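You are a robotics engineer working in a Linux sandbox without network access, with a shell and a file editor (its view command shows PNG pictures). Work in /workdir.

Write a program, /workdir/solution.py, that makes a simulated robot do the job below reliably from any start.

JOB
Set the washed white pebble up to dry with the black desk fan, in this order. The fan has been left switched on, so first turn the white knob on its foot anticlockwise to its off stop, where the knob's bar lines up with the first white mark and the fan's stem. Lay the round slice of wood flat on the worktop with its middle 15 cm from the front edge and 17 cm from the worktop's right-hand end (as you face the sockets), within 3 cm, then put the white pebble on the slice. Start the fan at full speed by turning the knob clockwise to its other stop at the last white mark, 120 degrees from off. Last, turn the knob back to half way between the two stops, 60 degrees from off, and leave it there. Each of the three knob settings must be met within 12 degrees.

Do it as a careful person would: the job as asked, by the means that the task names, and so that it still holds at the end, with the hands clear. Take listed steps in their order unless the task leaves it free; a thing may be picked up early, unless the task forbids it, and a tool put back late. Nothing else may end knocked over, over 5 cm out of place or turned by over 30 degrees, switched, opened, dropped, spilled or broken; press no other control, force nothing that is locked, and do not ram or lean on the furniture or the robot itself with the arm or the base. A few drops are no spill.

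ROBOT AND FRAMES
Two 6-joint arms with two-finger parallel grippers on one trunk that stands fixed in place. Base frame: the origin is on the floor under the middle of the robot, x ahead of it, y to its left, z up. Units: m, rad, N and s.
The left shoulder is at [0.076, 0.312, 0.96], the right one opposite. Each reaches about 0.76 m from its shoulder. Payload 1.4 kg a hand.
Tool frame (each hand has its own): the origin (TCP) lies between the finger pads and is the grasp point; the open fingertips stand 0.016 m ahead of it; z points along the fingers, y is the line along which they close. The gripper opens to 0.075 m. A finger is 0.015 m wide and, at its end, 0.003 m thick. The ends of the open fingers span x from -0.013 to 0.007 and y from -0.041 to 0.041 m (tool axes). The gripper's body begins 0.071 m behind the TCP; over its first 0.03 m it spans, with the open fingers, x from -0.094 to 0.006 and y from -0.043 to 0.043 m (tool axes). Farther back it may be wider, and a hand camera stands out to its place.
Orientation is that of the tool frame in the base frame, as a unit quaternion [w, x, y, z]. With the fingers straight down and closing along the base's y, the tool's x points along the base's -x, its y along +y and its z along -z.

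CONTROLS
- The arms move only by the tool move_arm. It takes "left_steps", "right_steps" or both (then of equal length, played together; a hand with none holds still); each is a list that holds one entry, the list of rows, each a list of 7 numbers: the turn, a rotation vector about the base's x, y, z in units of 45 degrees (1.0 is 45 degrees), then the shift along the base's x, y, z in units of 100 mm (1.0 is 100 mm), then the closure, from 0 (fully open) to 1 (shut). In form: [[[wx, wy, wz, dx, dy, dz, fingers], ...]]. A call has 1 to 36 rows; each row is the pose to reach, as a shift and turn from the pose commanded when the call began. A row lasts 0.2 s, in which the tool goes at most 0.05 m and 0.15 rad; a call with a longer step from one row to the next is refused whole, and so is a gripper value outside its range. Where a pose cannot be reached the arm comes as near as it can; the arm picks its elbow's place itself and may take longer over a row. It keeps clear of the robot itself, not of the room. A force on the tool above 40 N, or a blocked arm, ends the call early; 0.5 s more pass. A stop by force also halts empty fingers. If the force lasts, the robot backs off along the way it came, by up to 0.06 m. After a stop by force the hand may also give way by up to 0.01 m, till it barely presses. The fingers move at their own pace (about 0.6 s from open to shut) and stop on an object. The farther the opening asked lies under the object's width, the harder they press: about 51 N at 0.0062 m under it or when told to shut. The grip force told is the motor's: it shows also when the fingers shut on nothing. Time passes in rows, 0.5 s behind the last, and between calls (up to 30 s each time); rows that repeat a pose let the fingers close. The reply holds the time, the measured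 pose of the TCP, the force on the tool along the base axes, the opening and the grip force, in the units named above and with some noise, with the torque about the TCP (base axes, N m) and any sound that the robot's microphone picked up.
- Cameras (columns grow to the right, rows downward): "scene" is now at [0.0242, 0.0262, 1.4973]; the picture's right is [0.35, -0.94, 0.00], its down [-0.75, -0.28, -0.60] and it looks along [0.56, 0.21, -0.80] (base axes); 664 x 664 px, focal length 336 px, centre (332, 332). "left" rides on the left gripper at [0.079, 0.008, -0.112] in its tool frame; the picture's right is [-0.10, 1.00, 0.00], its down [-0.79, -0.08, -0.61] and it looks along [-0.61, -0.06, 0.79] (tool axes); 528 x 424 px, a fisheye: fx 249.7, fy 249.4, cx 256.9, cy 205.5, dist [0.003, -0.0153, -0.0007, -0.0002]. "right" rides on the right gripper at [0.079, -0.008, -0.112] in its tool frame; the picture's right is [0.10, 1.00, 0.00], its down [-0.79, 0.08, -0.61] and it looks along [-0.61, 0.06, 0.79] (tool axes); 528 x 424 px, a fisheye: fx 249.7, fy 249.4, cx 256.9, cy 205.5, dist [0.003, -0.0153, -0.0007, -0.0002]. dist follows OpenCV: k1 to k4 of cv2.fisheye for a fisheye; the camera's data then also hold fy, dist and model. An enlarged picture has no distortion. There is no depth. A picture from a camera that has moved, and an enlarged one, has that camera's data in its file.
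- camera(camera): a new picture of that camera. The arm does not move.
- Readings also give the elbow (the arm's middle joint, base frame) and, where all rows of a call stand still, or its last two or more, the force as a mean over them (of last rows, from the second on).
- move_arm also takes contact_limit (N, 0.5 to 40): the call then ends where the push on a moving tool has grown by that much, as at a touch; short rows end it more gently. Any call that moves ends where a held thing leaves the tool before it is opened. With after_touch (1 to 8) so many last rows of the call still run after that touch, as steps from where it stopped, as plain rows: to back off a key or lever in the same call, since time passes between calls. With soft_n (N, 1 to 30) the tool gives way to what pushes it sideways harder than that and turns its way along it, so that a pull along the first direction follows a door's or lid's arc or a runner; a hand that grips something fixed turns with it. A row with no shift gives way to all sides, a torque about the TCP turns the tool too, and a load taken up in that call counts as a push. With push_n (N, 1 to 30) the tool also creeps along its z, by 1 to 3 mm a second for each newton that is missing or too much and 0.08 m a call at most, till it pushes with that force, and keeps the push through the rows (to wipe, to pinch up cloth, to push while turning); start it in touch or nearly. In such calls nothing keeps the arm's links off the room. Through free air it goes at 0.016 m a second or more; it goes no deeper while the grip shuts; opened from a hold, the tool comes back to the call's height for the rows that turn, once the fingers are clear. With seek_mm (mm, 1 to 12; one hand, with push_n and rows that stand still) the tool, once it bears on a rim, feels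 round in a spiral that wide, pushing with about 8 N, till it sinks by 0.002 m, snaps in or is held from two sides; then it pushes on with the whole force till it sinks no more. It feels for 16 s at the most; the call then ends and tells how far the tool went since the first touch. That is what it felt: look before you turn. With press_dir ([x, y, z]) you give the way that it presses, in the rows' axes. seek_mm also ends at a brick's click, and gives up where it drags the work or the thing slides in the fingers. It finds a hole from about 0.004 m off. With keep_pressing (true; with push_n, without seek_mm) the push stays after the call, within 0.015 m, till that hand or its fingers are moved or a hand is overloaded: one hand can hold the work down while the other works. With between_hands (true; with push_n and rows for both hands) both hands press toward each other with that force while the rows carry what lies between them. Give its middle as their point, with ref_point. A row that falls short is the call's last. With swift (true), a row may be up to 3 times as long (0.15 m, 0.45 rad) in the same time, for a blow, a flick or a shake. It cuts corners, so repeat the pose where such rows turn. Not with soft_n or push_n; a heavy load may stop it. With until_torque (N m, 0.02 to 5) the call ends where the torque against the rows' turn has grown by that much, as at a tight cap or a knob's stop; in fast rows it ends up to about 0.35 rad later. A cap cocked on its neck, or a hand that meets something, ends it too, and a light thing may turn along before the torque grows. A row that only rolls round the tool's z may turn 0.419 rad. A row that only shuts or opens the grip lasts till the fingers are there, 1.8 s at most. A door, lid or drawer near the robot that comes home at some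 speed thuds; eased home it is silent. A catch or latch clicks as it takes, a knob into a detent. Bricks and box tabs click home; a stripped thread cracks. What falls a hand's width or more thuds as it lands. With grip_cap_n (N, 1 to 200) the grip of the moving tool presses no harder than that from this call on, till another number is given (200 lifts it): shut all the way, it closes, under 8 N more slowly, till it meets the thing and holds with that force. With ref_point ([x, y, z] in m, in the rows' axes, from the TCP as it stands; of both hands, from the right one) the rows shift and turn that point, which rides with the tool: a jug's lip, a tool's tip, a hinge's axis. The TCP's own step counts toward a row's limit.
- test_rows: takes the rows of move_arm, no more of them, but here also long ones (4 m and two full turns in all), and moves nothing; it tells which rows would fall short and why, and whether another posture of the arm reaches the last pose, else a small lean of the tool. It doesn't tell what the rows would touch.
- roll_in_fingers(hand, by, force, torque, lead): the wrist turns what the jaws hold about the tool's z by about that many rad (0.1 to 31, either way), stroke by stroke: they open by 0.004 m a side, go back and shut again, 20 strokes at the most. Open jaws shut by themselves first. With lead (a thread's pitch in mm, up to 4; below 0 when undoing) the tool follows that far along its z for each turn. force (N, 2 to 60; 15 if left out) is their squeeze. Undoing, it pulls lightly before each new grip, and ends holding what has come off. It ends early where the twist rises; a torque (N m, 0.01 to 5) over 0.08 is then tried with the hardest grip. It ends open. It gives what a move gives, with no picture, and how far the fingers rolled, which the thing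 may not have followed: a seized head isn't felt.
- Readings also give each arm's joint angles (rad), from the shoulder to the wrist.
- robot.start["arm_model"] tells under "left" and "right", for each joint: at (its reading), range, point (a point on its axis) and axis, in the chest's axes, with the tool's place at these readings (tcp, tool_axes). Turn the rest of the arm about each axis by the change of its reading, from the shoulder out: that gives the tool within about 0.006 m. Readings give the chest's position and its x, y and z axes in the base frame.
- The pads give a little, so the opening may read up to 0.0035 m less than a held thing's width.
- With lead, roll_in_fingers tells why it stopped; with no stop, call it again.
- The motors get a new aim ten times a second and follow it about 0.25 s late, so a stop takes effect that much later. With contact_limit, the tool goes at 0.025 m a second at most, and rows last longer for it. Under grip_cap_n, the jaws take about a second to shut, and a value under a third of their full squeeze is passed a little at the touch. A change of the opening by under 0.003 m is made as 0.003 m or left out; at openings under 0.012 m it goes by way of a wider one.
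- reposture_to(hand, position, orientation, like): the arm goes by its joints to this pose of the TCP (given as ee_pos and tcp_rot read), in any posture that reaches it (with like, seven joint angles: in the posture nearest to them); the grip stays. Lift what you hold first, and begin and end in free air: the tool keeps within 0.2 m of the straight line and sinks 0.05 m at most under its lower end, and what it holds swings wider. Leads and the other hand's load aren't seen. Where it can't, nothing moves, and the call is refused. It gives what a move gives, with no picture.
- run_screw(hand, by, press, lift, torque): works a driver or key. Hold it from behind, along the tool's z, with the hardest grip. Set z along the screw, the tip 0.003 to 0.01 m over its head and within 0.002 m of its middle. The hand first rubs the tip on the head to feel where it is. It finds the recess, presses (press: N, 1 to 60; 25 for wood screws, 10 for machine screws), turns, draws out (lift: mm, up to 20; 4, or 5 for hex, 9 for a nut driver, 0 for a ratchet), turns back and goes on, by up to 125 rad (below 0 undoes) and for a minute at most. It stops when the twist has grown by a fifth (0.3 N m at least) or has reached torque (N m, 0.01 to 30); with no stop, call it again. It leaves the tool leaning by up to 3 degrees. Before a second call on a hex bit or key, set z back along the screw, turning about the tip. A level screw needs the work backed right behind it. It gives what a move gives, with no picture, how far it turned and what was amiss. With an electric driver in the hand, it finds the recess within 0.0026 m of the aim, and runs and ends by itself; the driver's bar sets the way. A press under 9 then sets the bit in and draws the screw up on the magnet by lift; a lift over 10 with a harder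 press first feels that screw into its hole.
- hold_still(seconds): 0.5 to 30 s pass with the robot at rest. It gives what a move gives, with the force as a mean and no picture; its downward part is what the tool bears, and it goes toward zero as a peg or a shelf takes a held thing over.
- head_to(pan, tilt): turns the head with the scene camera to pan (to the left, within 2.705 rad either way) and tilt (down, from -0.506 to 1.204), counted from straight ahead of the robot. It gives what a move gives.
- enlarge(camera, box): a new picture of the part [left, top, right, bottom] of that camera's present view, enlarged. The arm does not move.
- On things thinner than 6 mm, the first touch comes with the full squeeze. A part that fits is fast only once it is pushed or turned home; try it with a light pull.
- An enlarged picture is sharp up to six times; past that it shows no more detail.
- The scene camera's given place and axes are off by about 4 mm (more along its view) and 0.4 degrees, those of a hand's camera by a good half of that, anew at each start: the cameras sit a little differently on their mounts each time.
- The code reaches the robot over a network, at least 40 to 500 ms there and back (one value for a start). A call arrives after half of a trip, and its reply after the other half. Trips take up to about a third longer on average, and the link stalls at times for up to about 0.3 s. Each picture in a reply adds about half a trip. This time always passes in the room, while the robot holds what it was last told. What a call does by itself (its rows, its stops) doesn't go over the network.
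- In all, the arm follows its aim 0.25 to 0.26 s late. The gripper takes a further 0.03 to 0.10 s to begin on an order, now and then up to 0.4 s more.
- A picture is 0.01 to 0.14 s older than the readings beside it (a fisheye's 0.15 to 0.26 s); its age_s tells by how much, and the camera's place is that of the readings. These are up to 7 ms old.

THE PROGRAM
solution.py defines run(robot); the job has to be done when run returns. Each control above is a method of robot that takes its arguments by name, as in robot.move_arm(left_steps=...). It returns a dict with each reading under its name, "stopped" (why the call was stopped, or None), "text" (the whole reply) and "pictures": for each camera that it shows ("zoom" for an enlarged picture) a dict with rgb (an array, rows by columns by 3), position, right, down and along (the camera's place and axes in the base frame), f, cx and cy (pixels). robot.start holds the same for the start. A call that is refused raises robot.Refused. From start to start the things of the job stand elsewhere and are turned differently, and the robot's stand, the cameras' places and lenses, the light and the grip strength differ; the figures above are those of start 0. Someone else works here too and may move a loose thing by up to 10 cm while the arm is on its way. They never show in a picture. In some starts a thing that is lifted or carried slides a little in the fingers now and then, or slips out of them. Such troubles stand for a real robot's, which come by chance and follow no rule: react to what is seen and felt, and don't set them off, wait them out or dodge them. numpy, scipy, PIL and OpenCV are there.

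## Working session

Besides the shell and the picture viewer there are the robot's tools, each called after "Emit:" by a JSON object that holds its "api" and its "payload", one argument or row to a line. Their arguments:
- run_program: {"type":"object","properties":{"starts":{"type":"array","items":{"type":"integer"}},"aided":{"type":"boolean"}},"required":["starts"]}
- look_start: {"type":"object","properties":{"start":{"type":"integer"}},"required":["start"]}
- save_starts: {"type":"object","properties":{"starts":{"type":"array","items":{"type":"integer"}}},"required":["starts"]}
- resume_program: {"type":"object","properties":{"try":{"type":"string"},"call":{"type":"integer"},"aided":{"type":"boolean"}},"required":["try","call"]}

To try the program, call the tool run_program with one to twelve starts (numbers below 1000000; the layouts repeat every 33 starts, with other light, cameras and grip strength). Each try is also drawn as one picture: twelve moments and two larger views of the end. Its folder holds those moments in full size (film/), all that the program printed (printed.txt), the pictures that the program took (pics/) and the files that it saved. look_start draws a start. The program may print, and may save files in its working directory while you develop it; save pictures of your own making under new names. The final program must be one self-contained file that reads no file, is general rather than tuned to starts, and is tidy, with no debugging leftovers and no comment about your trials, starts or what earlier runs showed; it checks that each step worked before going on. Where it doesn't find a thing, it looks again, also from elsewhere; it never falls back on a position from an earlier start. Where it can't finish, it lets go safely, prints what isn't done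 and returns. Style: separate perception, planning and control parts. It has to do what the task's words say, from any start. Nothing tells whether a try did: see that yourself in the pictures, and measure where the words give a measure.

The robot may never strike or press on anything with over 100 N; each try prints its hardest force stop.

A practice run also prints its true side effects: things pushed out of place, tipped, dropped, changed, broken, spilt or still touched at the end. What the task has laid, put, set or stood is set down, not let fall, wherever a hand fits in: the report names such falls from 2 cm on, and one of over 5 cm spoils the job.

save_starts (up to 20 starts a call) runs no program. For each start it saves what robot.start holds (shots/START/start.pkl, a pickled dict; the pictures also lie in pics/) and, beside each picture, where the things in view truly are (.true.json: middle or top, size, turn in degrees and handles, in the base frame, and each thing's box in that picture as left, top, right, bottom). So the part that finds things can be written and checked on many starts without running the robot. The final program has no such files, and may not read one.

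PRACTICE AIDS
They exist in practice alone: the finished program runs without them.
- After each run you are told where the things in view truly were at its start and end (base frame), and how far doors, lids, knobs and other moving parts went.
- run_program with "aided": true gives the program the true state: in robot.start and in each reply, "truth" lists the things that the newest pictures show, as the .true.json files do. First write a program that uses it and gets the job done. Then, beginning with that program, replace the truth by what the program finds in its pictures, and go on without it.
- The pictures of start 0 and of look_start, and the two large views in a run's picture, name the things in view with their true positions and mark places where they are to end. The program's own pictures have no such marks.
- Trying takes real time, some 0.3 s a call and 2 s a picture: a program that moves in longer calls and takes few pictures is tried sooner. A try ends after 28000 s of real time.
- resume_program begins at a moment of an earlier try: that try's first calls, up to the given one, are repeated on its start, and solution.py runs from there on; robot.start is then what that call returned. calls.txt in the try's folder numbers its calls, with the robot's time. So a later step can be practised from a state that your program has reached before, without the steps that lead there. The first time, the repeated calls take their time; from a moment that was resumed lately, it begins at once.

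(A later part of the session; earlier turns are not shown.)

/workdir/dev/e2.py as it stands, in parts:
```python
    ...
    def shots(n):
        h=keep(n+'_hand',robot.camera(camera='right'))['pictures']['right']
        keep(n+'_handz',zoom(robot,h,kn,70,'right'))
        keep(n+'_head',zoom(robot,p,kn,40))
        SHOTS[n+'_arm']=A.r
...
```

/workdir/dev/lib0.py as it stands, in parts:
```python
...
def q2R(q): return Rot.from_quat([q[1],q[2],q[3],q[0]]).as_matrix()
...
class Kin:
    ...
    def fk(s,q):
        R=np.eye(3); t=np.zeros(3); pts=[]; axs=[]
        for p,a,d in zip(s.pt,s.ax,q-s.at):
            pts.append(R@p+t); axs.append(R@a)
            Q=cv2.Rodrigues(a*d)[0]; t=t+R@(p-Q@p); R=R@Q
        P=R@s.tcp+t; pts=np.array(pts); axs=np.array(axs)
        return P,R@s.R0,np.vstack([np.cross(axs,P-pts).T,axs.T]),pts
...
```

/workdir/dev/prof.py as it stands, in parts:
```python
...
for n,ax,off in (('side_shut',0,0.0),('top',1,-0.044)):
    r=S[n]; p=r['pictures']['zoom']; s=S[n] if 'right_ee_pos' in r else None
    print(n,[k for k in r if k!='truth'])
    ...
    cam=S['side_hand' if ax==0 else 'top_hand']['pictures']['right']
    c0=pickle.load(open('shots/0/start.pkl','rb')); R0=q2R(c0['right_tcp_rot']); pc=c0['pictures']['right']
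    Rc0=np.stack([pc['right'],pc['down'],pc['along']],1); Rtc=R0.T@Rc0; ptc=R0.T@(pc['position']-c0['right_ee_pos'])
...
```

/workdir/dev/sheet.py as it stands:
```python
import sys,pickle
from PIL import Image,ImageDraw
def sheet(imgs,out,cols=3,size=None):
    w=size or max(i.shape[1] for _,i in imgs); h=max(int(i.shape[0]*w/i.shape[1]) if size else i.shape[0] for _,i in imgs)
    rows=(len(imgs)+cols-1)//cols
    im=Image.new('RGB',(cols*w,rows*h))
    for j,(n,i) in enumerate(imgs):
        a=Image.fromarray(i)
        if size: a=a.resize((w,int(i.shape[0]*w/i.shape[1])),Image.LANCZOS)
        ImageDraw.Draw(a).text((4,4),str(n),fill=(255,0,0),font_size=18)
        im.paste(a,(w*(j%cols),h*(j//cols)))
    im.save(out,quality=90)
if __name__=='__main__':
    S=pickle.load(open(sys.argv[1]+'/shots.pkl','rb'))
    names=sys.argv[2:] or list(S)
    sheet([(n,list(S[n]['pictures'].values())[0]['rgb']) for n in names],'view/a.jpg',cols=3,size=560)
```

Emit:
{"api": "run_program", "payload": {
  "starts": [0,33,66],
  "aided": true
}}

```text
start 0: the program ran to its end; ended at 160 s after 91 calls; force stops 0; side effects: none; picture: runs/009_start0/film.png
truly, at the start (base frame, m): desk fan speed dial middle [0.663, 0.02, 0.957], turned to 85.0 degrees (shut 0.0, open 120.0); wood plaque middle [0.418, 0.189, 0.916], turned 130.0 degrees; spot before the fan top [0.448, 0.02, 0.91], turned 0.0 degrees; white quartz pebble middle [0.564, 0.219, 0.926], turned 96.0 degrees; measuring jug middle [0.478, 0.46, 0.982], turned -90.0 degrees; kettle switch middle [0.621, 0.423, 0.948], turned to 0.0 degrees (shut 0.0, open 14.0)
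truly, at the end (base frame, m): desk fan speed dial middle [0.663, 0.02, 0.957], turned to 85.0 degrees (shut 0.0, open 120.0); wood plaque middle [0.418, 0.189, 0.916], turned 130.0 degrees; spot before the fan top [0.448, 0.02, 0.91], turned 0.0 degrees; white quartz pebble middle [0.564, 0.219, 0.926], turned 96.0 degrees; measuring jug middle [0.478, 0.46, 0.982], turned -90.0 degrees; kettle switch middle [0.621, 0.423, 0.948], turned to 0.0 degrees (shut 0.0, open 14.0)
truly, parts that move: desk fan speed dial turns from 0 (shut) to 120 (open) degrees: 85 at the start, 85 to 85 on the way, 85 at the end; kettle switch turns from 0 (shut) to 14 (open) degrees: 0 at the start, 0 to 0 on the way, 0 at the end; desk fan vanes turns from 0 (shut) to 180 (open) degrees: 55.8 at the start, 55.8 to 55.8 on the way, 55.8 at the end
[-0.3884  0.7358  1.2979  0.0611  1.5366  1.5511]

start 33: the program ran to its end; ended at 144 s after 91 calls; force stops 0; side effects: none; picture: runs/009_start33/film.png
truly, at the start (base frame, m): desk fan speed dial middle [0.663, 0.02, 0.957], turned to 85.0 degrees (shut 0.0, open 120.0); wood plaque middle [0.418, 0.189, 0.916], turned 130.0 degrees; spot before the fan top [0.448, 0.02, 0.91], turned 0.0 degrees; white quartz pebble middle [0.564, 0.219, 0.926], turned 96.0 degrees; measuring jug middle [0.478, 0.46, 0.982], turned -90.0 degrees; kettle switch middle [0.621, 0.423, 0.948], turned to 0.0 degrees (shut 0.0, open 14.0)
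truly, at the end (base frame, m): desk fan speed dial middle [0.663, 0.02, 0.957], turned to 85.0 degrees (shut 0.0, open 120.0); wood plaque middle [0.418, 0.189, 0.916], turned 130.0 degrees; spot before the fan top [0.448, 0.02, 0.91], turned 0.0 degrees; white quartz pebble middle [0.564, 0.219, 0.926], turned 96.0 degrees; measuring jug middle [0.478, 0.46, 0.982], turned -90.0 degrees; kettle switch middle [0.621, 0.423, 0.948], turned to 0.0 degrees (shut 0.0, open 14.0)
truly, parts that move: desk fan speed dial turns from 0 (shut) to 120 (open) degrees: 85 at the start, 85 to 85 on the way, 85 at the end; kettle switch turns from 0 (shut) to 14 (open) degrees: 0 at the start, 0 to 0 on the way, 0 at the end; desk fan vanes turns from 0 (shut) to 180 (open) degrees: 55.8 at the start, 55.8 to 55.8 on the way, 55.8 at the end
[-0.3881  0.7358  1.2976  0.0612  1.537   1.5513]

start 66: the program ran to its end; ended at 136 s after 91 calls; force stops 0; side effects: none; picture: runs/009_start66/film.png
truly, at the start (base frame, m): desk fan speed dial middle [0.663, 0.02, 0.957], turned to 85.0 degrees (shut 0.0, open 120.0); wood plaque middle [0.418, 0.189, 0.916], turned 130.0 degrees; spot before the fan top [0.448, 0.02, 0.91], turned 0.0 degrees; white quartz pebble middle [0.564, 0.219, 0.926], turned 96.0 degrees; measuring jug middle [0.478, 0.46, 0.982], turned -90.0 degrees; kettle switch middle [0.621, 0.423, 0.948], turned to 0.0 degrees (shut 0.0, open 14.0)
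truly, at the end (base frame, m): desk fan speed dial middle [0.663, 0.02, 0.957], turned to 85.0 degrees (shut 0.0, open 120.0); wood plaque middle [0.418, 0.189, 0.916], turned 130.0 degrees; spot before the fan top [0.448, 0.02, 0.91], turned 0.0 degrees; white quartz pebble middle [0.564, 0.219, 0.926], turned 96.0 degrees; measuring jug middle [0.478, 0.46, 0.982], turned -90.0 degrees; kettle switch middle [0.621, 0.423, 0.948], turned to 0.0 degrees (shut 0.0, open 14.0)
truly, parts that move: desk fan speed dial turns from 0 (shut) to 120 (open) degrees: 85 at the start, 85 to 85 on the way, 85 at the end; kettle switch turns from 0 (shut) to 14 (open) degrees: 0 at the start, 0 to 0 on the way, 0 at the end; desk fan vanes turns from 0 (shut) to 180 (open) degrees: 55.8 at the start, 55.8 to 55.8 on the way, 55.8 at the end
[-0.3883  0.7358  1.2967  0.0621  1.5369  1.5512]
```

```bash
cd /workdir; python3 -c "import matplotlib" ; cat > dev/plotid.py <<'E'
import pickle,numpy as np,cv2
W,H=620,170
im=np.full((6*H,3*W,3),255,np.uint8)
for c,s in enumerate((0,33,66)):
    D=pickle.load(open(f'runs/009_start{s}/id.pkl','rb'))
    cmd=np.array([d[1] for d in D])*1000; ms=np.array([d[2] for d in D])*1000
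    for j in range(6):
        X=lambda i:int(c*W+10+i*7); Y=lambda v:int(j*H+H/2-v*(1.6 if j in(1,2,3) else 2.6))
        cv2.line(im,(c*W,Y(0)),(c*W+W,Y(0)),(200,200,200))
        for v in(-20,-10,10,20): cv2.line(im,(c*W,Y(v)),(c*W+W,Y(v)),(235,235,235))
        for i in (54,70): cv2.line(im,(X(i)-3,j*H),(X(i)-3,j*H+H),(0,200,0))
        for i in range(len(D)-1):
            cv2.line(im,(X(i),Y(cmd[i,j])),(X(i+1),Y(cmd[i+1,j])),(255,170,170))
            cv2.line(im,(X(i),Y(ms[i,j])),(X(i+1),Y(ms[i+1,j])),(0,0,0))
            cv2.circle(im,(X(i),Y(ms[i,j]-cmd[i,j])),2,(0,0,255),-1)
cv2.imwrite('view/a.png',im)
E
python3 dev/plotid.py
```

```text
Traceback (most recent call last):
  File "<string>", line 1, in <module>
    import matplotlib
ModuleNotFoundError: No module named 'matplotlib'
```

View /workdir/view/a.png

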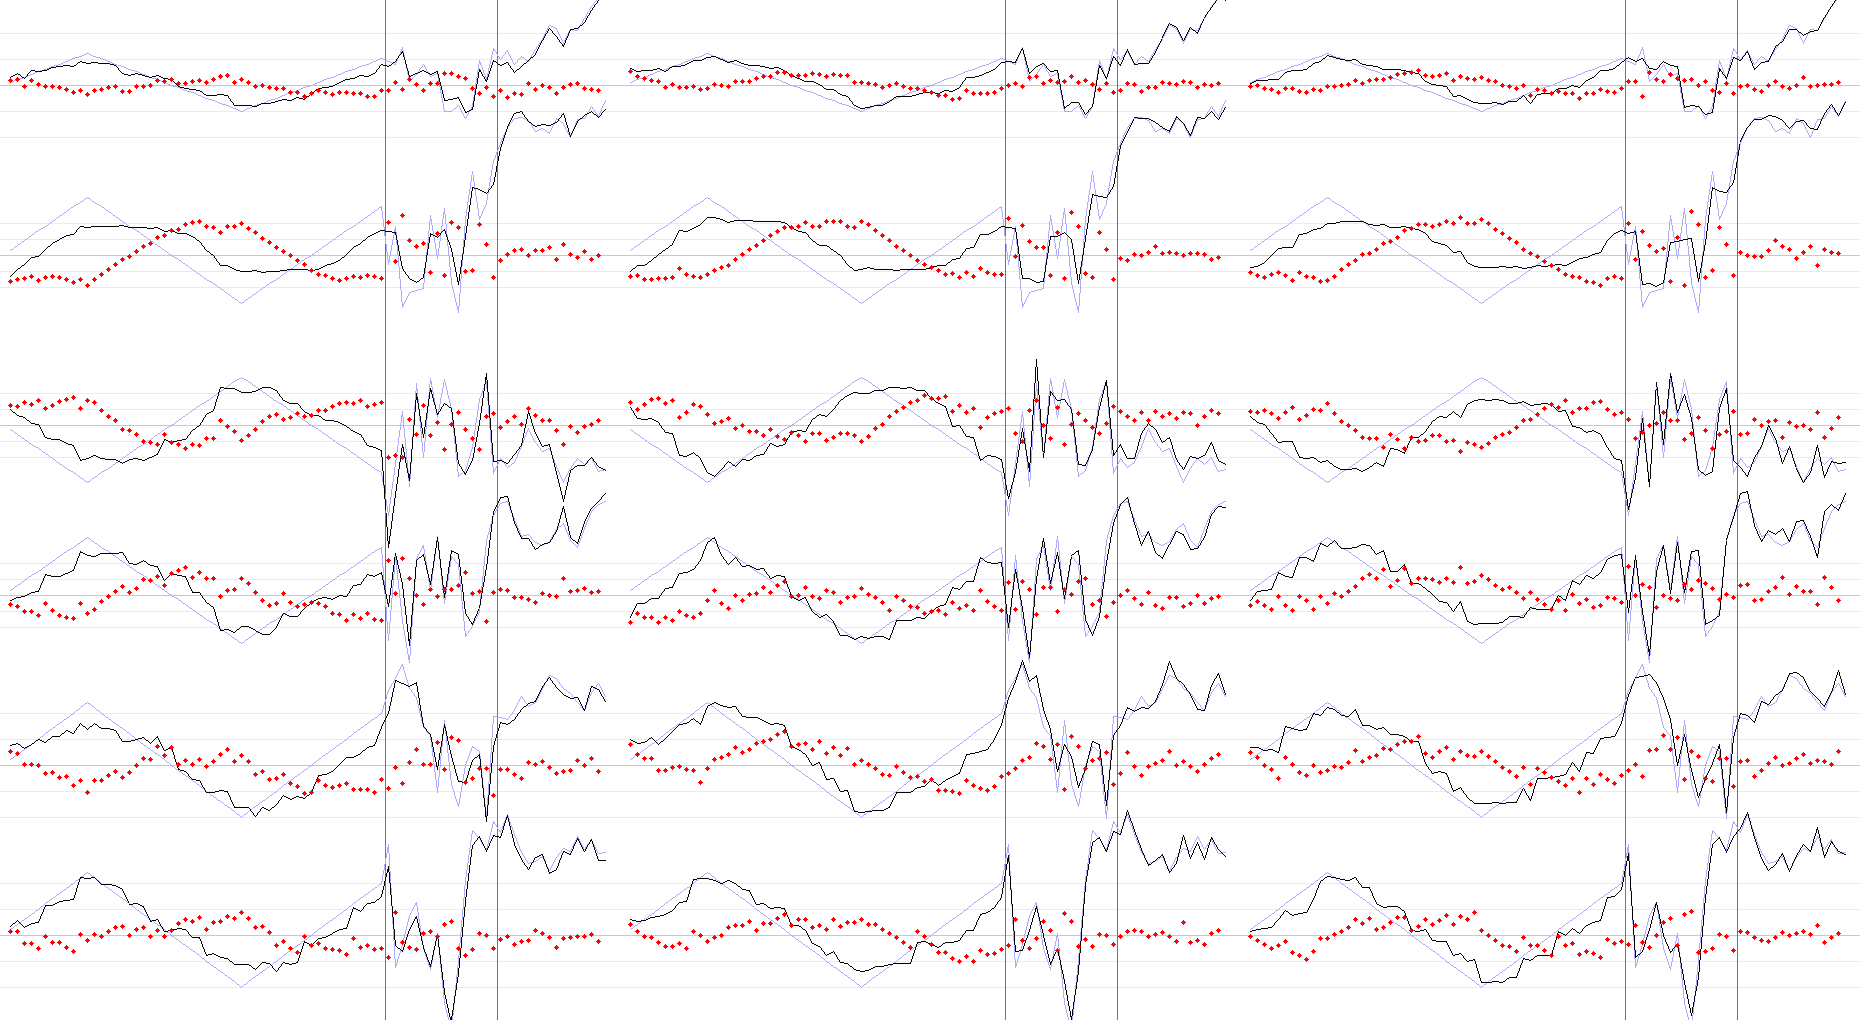

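```bash
cd /workdir; python3 - <<'E'
import sys; sys.path.insert(0,'dev')
from lib0 import *
from sheet import sheet
S=pickle.load(open('runs/007_start0/shots.pkl','rb'))
sheet([(n,S[n]['pictures']['zoom']['rgb']) for n in ['tip-1','tip0','k4','k7','k29','k31','k32','k33','k36']],'view/a.jpg',3,400)
s=pickle.load(open('shots/0/start.pkl','rb')); K=Kin(s,'right')
q0=np.array([-0.3884,0.7358,1.2979,0.0611,1.5366,1.5511])
for st in (0,33,66):
    D=pickle.load(open(f'runs/009_start{st}/id.pkl','rb'))
    J=K.fk(q0)[2]
    dq=np.array([d[2]-d[1] for d in D]); F=np.array([d[4] for d in D])
    Ji=np.linalg.inv(J.T)[:3]
    A=np.concatenate([np.concatenate([Ji[k]*dq,np.tile(np.eye(3)[k],(len(dq),1))],1) for k in range(3)]); b=F.T.ravel()
    x=np.linalg.lstsq(A,b,rcond=None)[0]; print('kp',x,np.std(A@x-b))
    for tag in('dither0','dither1'):
        e=np.array([J[:3]@(d[2]-d[1]) for d in D if d[0]==tag])*1000; print(tag,e.mean(0),e.std(0))
print(J)
E
```

```text
kp [ 45.8985  40.9759  33.9017 -12.6586  -2.9147  39.7398  -0.5717   0.3264  -0.2425] 2.1392419247871617
dither0 [-0.6977 -0.4945 -1.2103] [0.5203 0.7305 2.5716]
dither1 [-0.408  -0.8091 -0.779 ] [0.6768 0.9041 2.4269]
kp [ 49.6123  49.152   42.3362 -25.667    5.0741  -2.1386   0.045    0.0124  -0.5364] 2.2078577103202437
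dither0 [-0.6012  0.1826 -2.0138] [0.5674 0.3355 0.6996]
dither1 [-0.7408 -0.1233 -1.8836] [0.4871 0.3976 2.2413]
kp [ 51.9167  32.5912  41.5507 -30.2627 -10.1137  12.0847  -1.01     0.3329  -0.227 ] 1.9076428982242346
dither0 [-0.155 -0.299 -1.248] [0.3299 0.2419 1.4573]
dither1 [-0.3477 -0.0208 -1.388 ] [0.4671 0.802  2.9946]
[[ 0.2     0.0183 -0.1628 -0.1113 -0.0226  0.0207]
 [ 0.6199 -0.0075  0.0666  0.0455 -0.1688 -0.0075]
 [-0.     -0.6295 -0.4523 -0.2063 -0.0248  0.0381]
 [ 0.      0.3787  0.3787  0.3787 -0.463   0.8138]
 [ 0.      0.9255  0.9255  0.9255  0.1895 -0.2961]
 [ 1.      0.     -0.     -0.     -0.8659 -0.5   ]]
```

View /workdir/view/a.jpg

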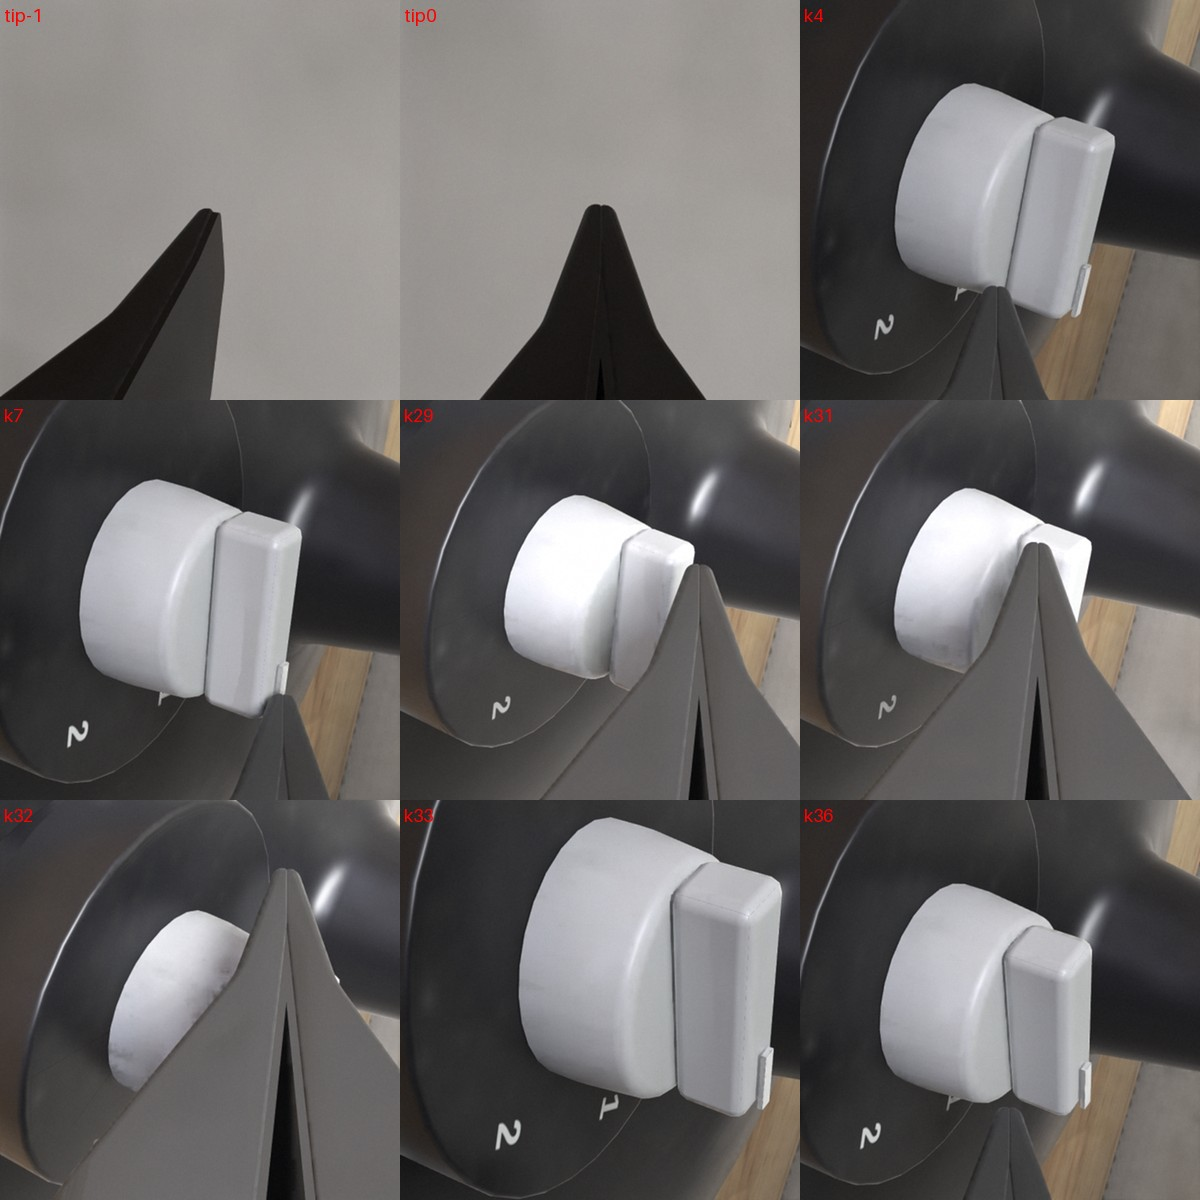

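```bash
cd /workdir; mkdir -p src; cat > src/00_head.py <<'E'
"""Set a washed pebble up to dry before a desk fan.

The knob sits too close under the fan's cage for a pinch, so a shut fingertip
walks its bar round, watched by the hand camera.  The slice is wider than the
jaws and is slid under a fingertip; the pebble is picked up and set down on it.

Parts: geometry, perception (pictures in, places out), planning (places in,
poses out), control (the only part that talks to the robot) and the job.
"""
from dataclasses import dataclass

import cv2
import numpy as np
from scipy import ndimage
from scipy.optimize import least_squares
from scipy.spatial.transform import Rotation

MM = 0.001
DEG = np.pi / 180
UP = np.array([0.0, 0.0, 1.0])

# What the job asks for.  Knob angles count clockwise from off.
KNOB_OFF, KNOB_HALF, KNOB_FULL = 0.0, 60 * DEG, 120 * DEG
FROM_FRONT_EDGE, FROM_RIGHT_END = 0.15, 0.17

# Sizes of the things.
WORKTOP_Z = 0.91
KNOB_Z = WORKTOP_Z + 36 * MM
DRUM_RADII, DRUM_HEIGHT = (15.9 * MM, 14.65 * MM), 16.1 * MM
BAR_HALF_LENGTH, BAR_HALF_WIDTH, BAR_TOP = 14.9 * MM, 4.0 * MM, 25.7 * MM
SLICE_RADIUS, SLICE_HEIGHT = 50 * MM, 12 * MM
PEBBLE_RADIUS, PEBBLE_HEIGHT = 26 * MM, 33 * MM

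# The corners of a shut fingertip in the tool frame, the camera's side first.
TIP_CORNERS = np.array([[5.0, 0, 16], [-7.0, 0, 16]]) * MM


class Failure(Exception):
    """A step of the job could not be done."""


# ------------------------------------------------------------------ geometry

def turn(vector):
    """Rotation matrix of a rotation vector."""
    return cv2.Rodrigues(np.asarray(vector, float))[0]


def turn_between(first, second):
    """Rotation vector, in the base frame, from one orientation to another."""
    return Rotation.from_matrix(second @ first.T).as_rotvec()


def level(heading):
    """Horizontal unit vector."""
    return np.array([np.cos(heading), np.sin(heading), 0.0])


def heading_of(vector):
    return float(np.arctan2(vector[1], vector[0]))


def flat(vector):
    return np.asarray(vector) * [1, 1, 0]


def tool_axes(heading, pitch, roll=0.0):
    """Fingers raised by pitch from straight down towards heading, then rolled."""
    return turn(UP * heading) @ turn([0, -pitch, 0]) @ np.diag([-1.0, 1, -1]) @ turn(UP * roll)


class View:
    """A picture with its camera.  Pixel centres lie at halves."""

    def __init__(self, picture):
        self.rgb = picture["rgb"]
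        self.position = np.array(picture["position"], float)
        self.axes = np.array([picture[k] for k in ("right", "down", "along")], float).T
        self.focal = np.array([picture["f"], picture.get("fy", picture["f"])])
        self.centre = np.array([picture["cx"], picture["cy"]])
        self.dist = picture["dist"] if picture.get("model") == "fisheye" else None
        self.size = np.array(self.rgb.shape[1::-1])

    def project(self, points):
        local = (np.asarray(points) - self.position) @ self.axes
        if self.dist is None:
            return self.centre + self.focal * local[..., :2] / np.maximum(local[..., 2:], 1e-6)
        radius = np.linalg.norm(local[..., :2], axis=-1, keepdims=True) + 1e-12
        angle = np.arctan2(radius, local[..., 2:])
        bent = angle * np.polyval([*self.dist[::-1], 1.0], angle ** 2)
        return self.centre + self.focal * bent * local[..., :2] / radius

    def rays(self, pixels):
        """Unit rays through pixels of a picture without distortion."""
        local = (np.asarray(pixels, float) - self.centre) / self.focal
        rays = np.concatenate([local, np.ones_like(local[..., :1])], -1) @ self.axes.T
        return rays / np.linalg.norm(rays, axis=-1, keepdims=True)

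    def on_level(self, pixels, z):
        rays = self.rays(pixels)
        return self.position + rays * (z - self.position[2]) / rays[..., 2:]

    def scale_at(self, point):
        """Pixels per metre at a point."""
        return self.focal[0] / ((point - self.position) @ self.axes[:, 2])


def sample(image, pixels):
    """Values of a one-channel image between its pixels."""
    where = [pixels[..., 1] - 0.5, pixels[..., 0] - 0.5]
    return ndimage.map_coordinates(image, where, order=1, mode="nearest")


def hull_of(points):
    return points[cv2.convexHull(points.astype(np.float32), returnPoints=False).ravel()]


def outside_by(hull, points):
    """How far points lie outside a convex polygon; negative inside."""
    edges = np.roll(hull, -1, 0) - hull
    normals = edges[:, ::-1] * [1, -1] / (np.linalg.norm(edges, axis=1, keepdims=True) + 1e-12)
    return (points @ normals.T - (hull * normals).sum(1)).max(1)


E
cat > src/20_knobsee.py <<'E'
@dataclass
class Knob:
    """The knob's foot, its bar's clockwise turn from the base's x, and its lean."""
    foot: np.ndarray
    angle: float
    lean: np.ndarray
    support: float = 0.0

    def vector(self):
        return np.r_[self.foot, self.angle, self.lean]


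def rounded_box(x_range, half_width, z_range, radius):
    points = []
    for x, inward in zip(x_range, (1, -1)):
        for side in (1, -1):
            for dx, dy, dz in ((0, 1, 1), (0.3, 0.3, 1), (1, 0, 1), (1, 1, 0)):
                corner = [x + inward * dx * radius, side * (half_width - dy * radius)]
                points += [corner + [z_range[0]], corner + [z_range[1] - dz * radius]]
    return np.array(points)


class KnobFinder:
    """Fits the outline of drum, bar and pointer to an enlarged picture."""

    RING = np.array([level(a) for a in np.linspace(0, 2 * np.pi, 40, endpoint=False)])
    DRUM = np.vstack([RING * DRUM_RADII[0], RING * DRUM_RADII[1] + UP * DRUM_HEIGHT])
    BAR = rounded_box((-BAR_HALF_LENGTH, BAR_HALF_LENGTH), BAR_HALF_WIDTH,
                      (DRUM_HEIGHT, BAR_TOP), 0.8 * MM)
    POINTER = rounded_box((7.5 * MM, 15.0 * MM), 0.9 * MM, (BAR_TOP, 26.6 * MM), 0.1 * MM)

    def __init__(self, view, hidden=None):
        """hidden: a polygon of pixels that the fingers cover."""
        self.view = view
        self.grey = cv2.GaussianBlur(view.rgb.min(2).astype(np.float32), (0, 0), 1.2) ** 0.7
        self.free = np.zeros(self.grey.shape, np.float32)
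        self.free[4:-4, 4:-4] = 1
        if hidden is not None:
            cv2.fillPoly(self.free, [np.round(hidden).astype(np.int32)], 0)

    def hulls(self, state):
        lean = turn([state[4], state[5], 0])
        spin = lean @ turn(-UP * state[3])
        parts = (self.DRUM @ lean.T, self.BAR @ spin.T, self.POINTER @ spin.T)
        return [hull_of(self.view.project(part + state[:3])) for part in parts]

    def outline(self, state):
        """Points along the model's outline, with their outward normals."""
        hulls, points, normals = self.hulls(state), [], []
        for hull in hulls:
            loop = np.vstack([hull, hull[:1]])
            length = np.r_[0, np.cumsum(np.linalg.norm(np.diff(loop, axis=0), axis=1))]
            steps = np.arange(0, length[-1], 3.0)
            along = np.column_stack([np.interp(steps, length, loop[:, k]) for k in (0, 1)])
            tangent = np.roll(along, -1, 0) - np.roll(along, 1, 0)
            bare = np.all([outside_by(h, along) > 0.5 for h in hulls if h is not hull], 0)
            points.append(along[bare])
            normals.append((tangent[:, ::-1] * [1, -1] / np.hypot(*tangent.T)[:, None])[bare])
        return np.vstack(points), np.vstack(normals)

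    def edges(self, state, reach):
        """The light-to-dark edges near the outline, and how many were looked for."""
        points, normals = self.outline(state)
        seen = sample(self.free, points) > 0.99
        points, normals = points[seen], normals[seen]
        if len(points) < 30:
            return points[:0], len(points)
        steps = np.arange(-reach, reach + 0.1, 0.5)
        fall = -np.gradient(sample(self.grey, points[:, None] + normals[:, None] * steps[:, None]), axis=1)
        peak = np.clip(fall.argmax(1), 1, len(steps) - 2)
        before, top, after = (fall[np.arange(len(points)), peak + k] for k in (-1, 0, 1))
        offset = steps[peak] + 0.25 * (before - after) / np.minimum(before - 2 * top + after, -1e-6)
        clear = (top > 0.15 * np.percentile(top, 75)) & (top >= before) & (top >= after)
        return (points + normals * offset[:, None])[clear], len(points)

    def candidates(self, guess, reach, angles, depths):
        """States near the guess whose outlines lie best on light-to-dark edges."""
        scale = self.view.scale_at(guess[:3])
        soft = cv2.GaussianBlur(self.grey, (0, 0), 0.4 * MM * scale)
        slope_y, slope_x = np.gradient(soft)
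        strong = 0.4 * np.percentile(np.hypot(slope_x, slope_y), 99)
        span = np.arange(-reach, reach + 1e-6, 0.6 * MM) * scale
        shifts = np.stack(np.meshgrid(span, span), -1).reshape(-1, 2)
        sight = guess[:3] - self.view.position
        found = []
        for angle in angles:
            for depth in depths:
                state = np.r_[self.view.position + sight * depth, angle, guess[4:]]
                points, normals = (a[::2] for a in self.outline(state))
                cols, rows = np.clip(points + shifts[:, None], 0, self.view.size - 1).astype(int).T
                fall = -(slope_x[rows, cols] * normals[:, :1] + slope_y[rows, cols] * normals[:, 1:])
                free = self.free[rows, cols]
                score = (np.clip(fall / strong, 0, 1) * free).sum(0) / (free.sum(0) + 10)
                state[:3] += self.view.axes[:, :2] @ shifts[score.argmax()] * depth / scale
                found.append((score.max(), state))
        return [state for _, state in sorted(found, key=lambda entry: -entry[0])[:3]]

    def refine(self, state, prior, spread):
        """Least squares on the edges, held to the prior; gives a state and its support."""
        tolerance = max(0.15 * MM * self.view.scale_at(state[:3]), 0.5)

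        def misfit(state, points):
            return np.min([outside_by(hull, points) for hull in self.hulls(state)], 0) / tolerance

        def residuals(state, points):
            errors = misfit(state, points)
            return np.r_[0.35 * np.sign(errors) * np.sqrt(np.log1p(errors ** 2)), (state - prior) / spread]

        for reach in (6, 4, 3):
            points, sought = self.edges(state, reach)
            if len(points) < 25:
                return state, 0.0
            state = least_squares(residuals, state, args=(points,), max_nfev=12,
                                  x_scale=[MM] * 3 + [3 * DEG] * 3).x
        return state, float(np.sum(np.abs(misfit(state, points)) < 2) / (sought + 5))

    def find(self, guess, reach, place_spread, lean_spread, angles=None, depths=(1.0,)):
        """The knob within reach of the guess, as seen across the line of sight."""
        prior = guess.vector()
        spread = np.r_[place_spread, 10.0, lean_spread, lean_spread]
        angles = np.arange(-10, 135, 7) * DEG if angles is None else angles
        fits = [self.refine(state, prior, spread) for state in self.candidates(prior, reach, angles, depths)]
        state, support = max(fits, key=lambda fit: fit[1])
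        return Knob(state[:3], float(state[3]), state[4:], support)


def find_fingertip(view, expected):
    """The ray to the apex of a dark finger before a light ground, or None."""
    grey = cv2.GaussianBlur(view.rgb.max(2).astype(np.float32), (0, 0), 1.0)
    scale = view.scale_at(expected)
    rows, cols = np.indices(grey.shape) + 0.5
    u, v = view.project(expected)
    near = np.hypot(cols - u, rows - v) < 14 * MM * scale
    dark, light = np.percentile(grey[near], [2, 70])
    finger = near & (grey < (dark + light) / 2)
    if light < 1.25 * dark or not 0.02 < finger.sum() / near.sum() < 0.35:
        return None
    labels, _ = ndimage.label(finger)
    finger = labels == np.bincount(labels[finger]).argmax()
    top = rows[finger].min()
    return view.rays([cols[finger & (rows < top + 0.7 * MM * scale)].mean(), top - 0.5])


E
cat > dev/tknob.py <<'E'
import sys,pickle,time; sys.path.insert(0,'dev')
exec(open('src/00_head.py').read()); exec(open('src/20_knobsee.py').read())
from sheet import sheet
from lib0 import q2R
np.set_printoptions(precision=1,suppress=True)
S=pickle.load(open('runs/007_start0/shots.pkl','rb'))
FING=np.array([[6.5,4,17.5],[7,8,-4],[9,24,-38],[9,45,-70],[9,-45,-70],[9,-24,-38],[7,-8,-4],[6.5,-4,17.5]])*MM
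off=np.array([0.0013,-0.0012,-0.0016]); ims=[]
k=Knob(np.array([0.663,0.02,0.946]),0,np.zeros(2))
for i in range(1,39):
    z=S[f'k{i}']; v=View(z['pictures']['zoom']); a=z['arm']; R=q2R(a['right_tcp_rot']); P=np.array(a['right_ee_pos'])
    hid=v.project((FING+off)@R.T+P); t=time.time()
    F=KnobFinder(v,hid)
    k=F.find(k,15*MM,[0.01]*3,4*DEG,depths=(.94,1,1.06)) if i==1 else F.find(k,4*MM,[1*MM,2*MM,1.5*MM],0.5*DEG)
    print(i,(k.foot-[0.663,0.02,0.946])*1000,round(k.angle/DEG,1),[t['now'] for t in z['truth'] if 'dial' in t['name']],k.lean/DEG,round(k.support,2),round(time.time()-t,2))
    if i in(4,7,29,31,32,36):
        im=v.rgb.copy(); cv2.polylines(im,[hid.astype(np.int32)],True,(0,0,255))
        for p in F.outline(k.vector())[0]: cv2.circle(im,tuple(p.astype(int)),1,(255,0,0),-1)
        ims.append((i,im))
sheet(ims,'view/a.jpg',3,450)
E
python3 dev/tknob.py | awk 'NR<6||NR>26'
```

```text
1 [ 0.5 -3.6 -3.7] 80.8 [85.0] [0.9 1.7] 0.88 2.27
2 [ 0.7 -4.3 -1.3] 80.2 [85.0] [0.8 1.7] 0.82 0.27
3 [ 1.1 -4.9 -2.3] 81.5 [85.0] [0.9 1.6] 0.89 0.25
4 [ 0.7 -4.2 -1.2] 78.7 [84.9] [0.9 1.4] 0.84 0.26
5 [ 1.2 -5.6 -1.7] 80.4 [84.9] [0.8 1.3] 0.84 0.28
27 [ 0.4 -1.6 -1.7] 87.3 [86.9] [0.6 1.7] 0.71 0.26
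28 [ 1.1 -5.1 -1.6] 80.2 [83.4] [0.8 1.6] 0.9 0.27
29 [ 0.7 -4.3 -1.4] 80.0 [83.4] [0.8 1.4] 0.97 0.21
30 [ 0.3 -3.5 -1.2] 79.4 [83.4] [0.8 1.2] 0.96 0.24
31 [ 0.6 -3.5 -2.1] 76.1 [83.4] [0.7 1. ] 0.97 0.21
32 [ 0.8 -5.1 -1. ] 76.1 [119.9] [0.6 1.1] 0.95 0.18
33 [ 0.3 -4.6 -0.8] 56.7 [60.3] [0.4 0.9] 0.73 0.28
34 [ 1.6 -5.5 -1.2] 59.1 [60.1] [0.8 1. ] 0.81 0.24
35 [ 0.7 -3.2 -1.5] 59.0 [60.1] [0.8 0.9] 0.76 0.27
36 [ 0.8 -3.9 -2. ] 57.5 [60.1] [0.8 0.9] 0.81 0.28
37 [ 1.3 -5.  -1.3] 57.2 [60.0] [0.7 0.8] 0.75 0.26
38 [ 0.8 -4.5 -1.1] 59.0 [60.0] [0.9 0.9] 0.79 0.24
```

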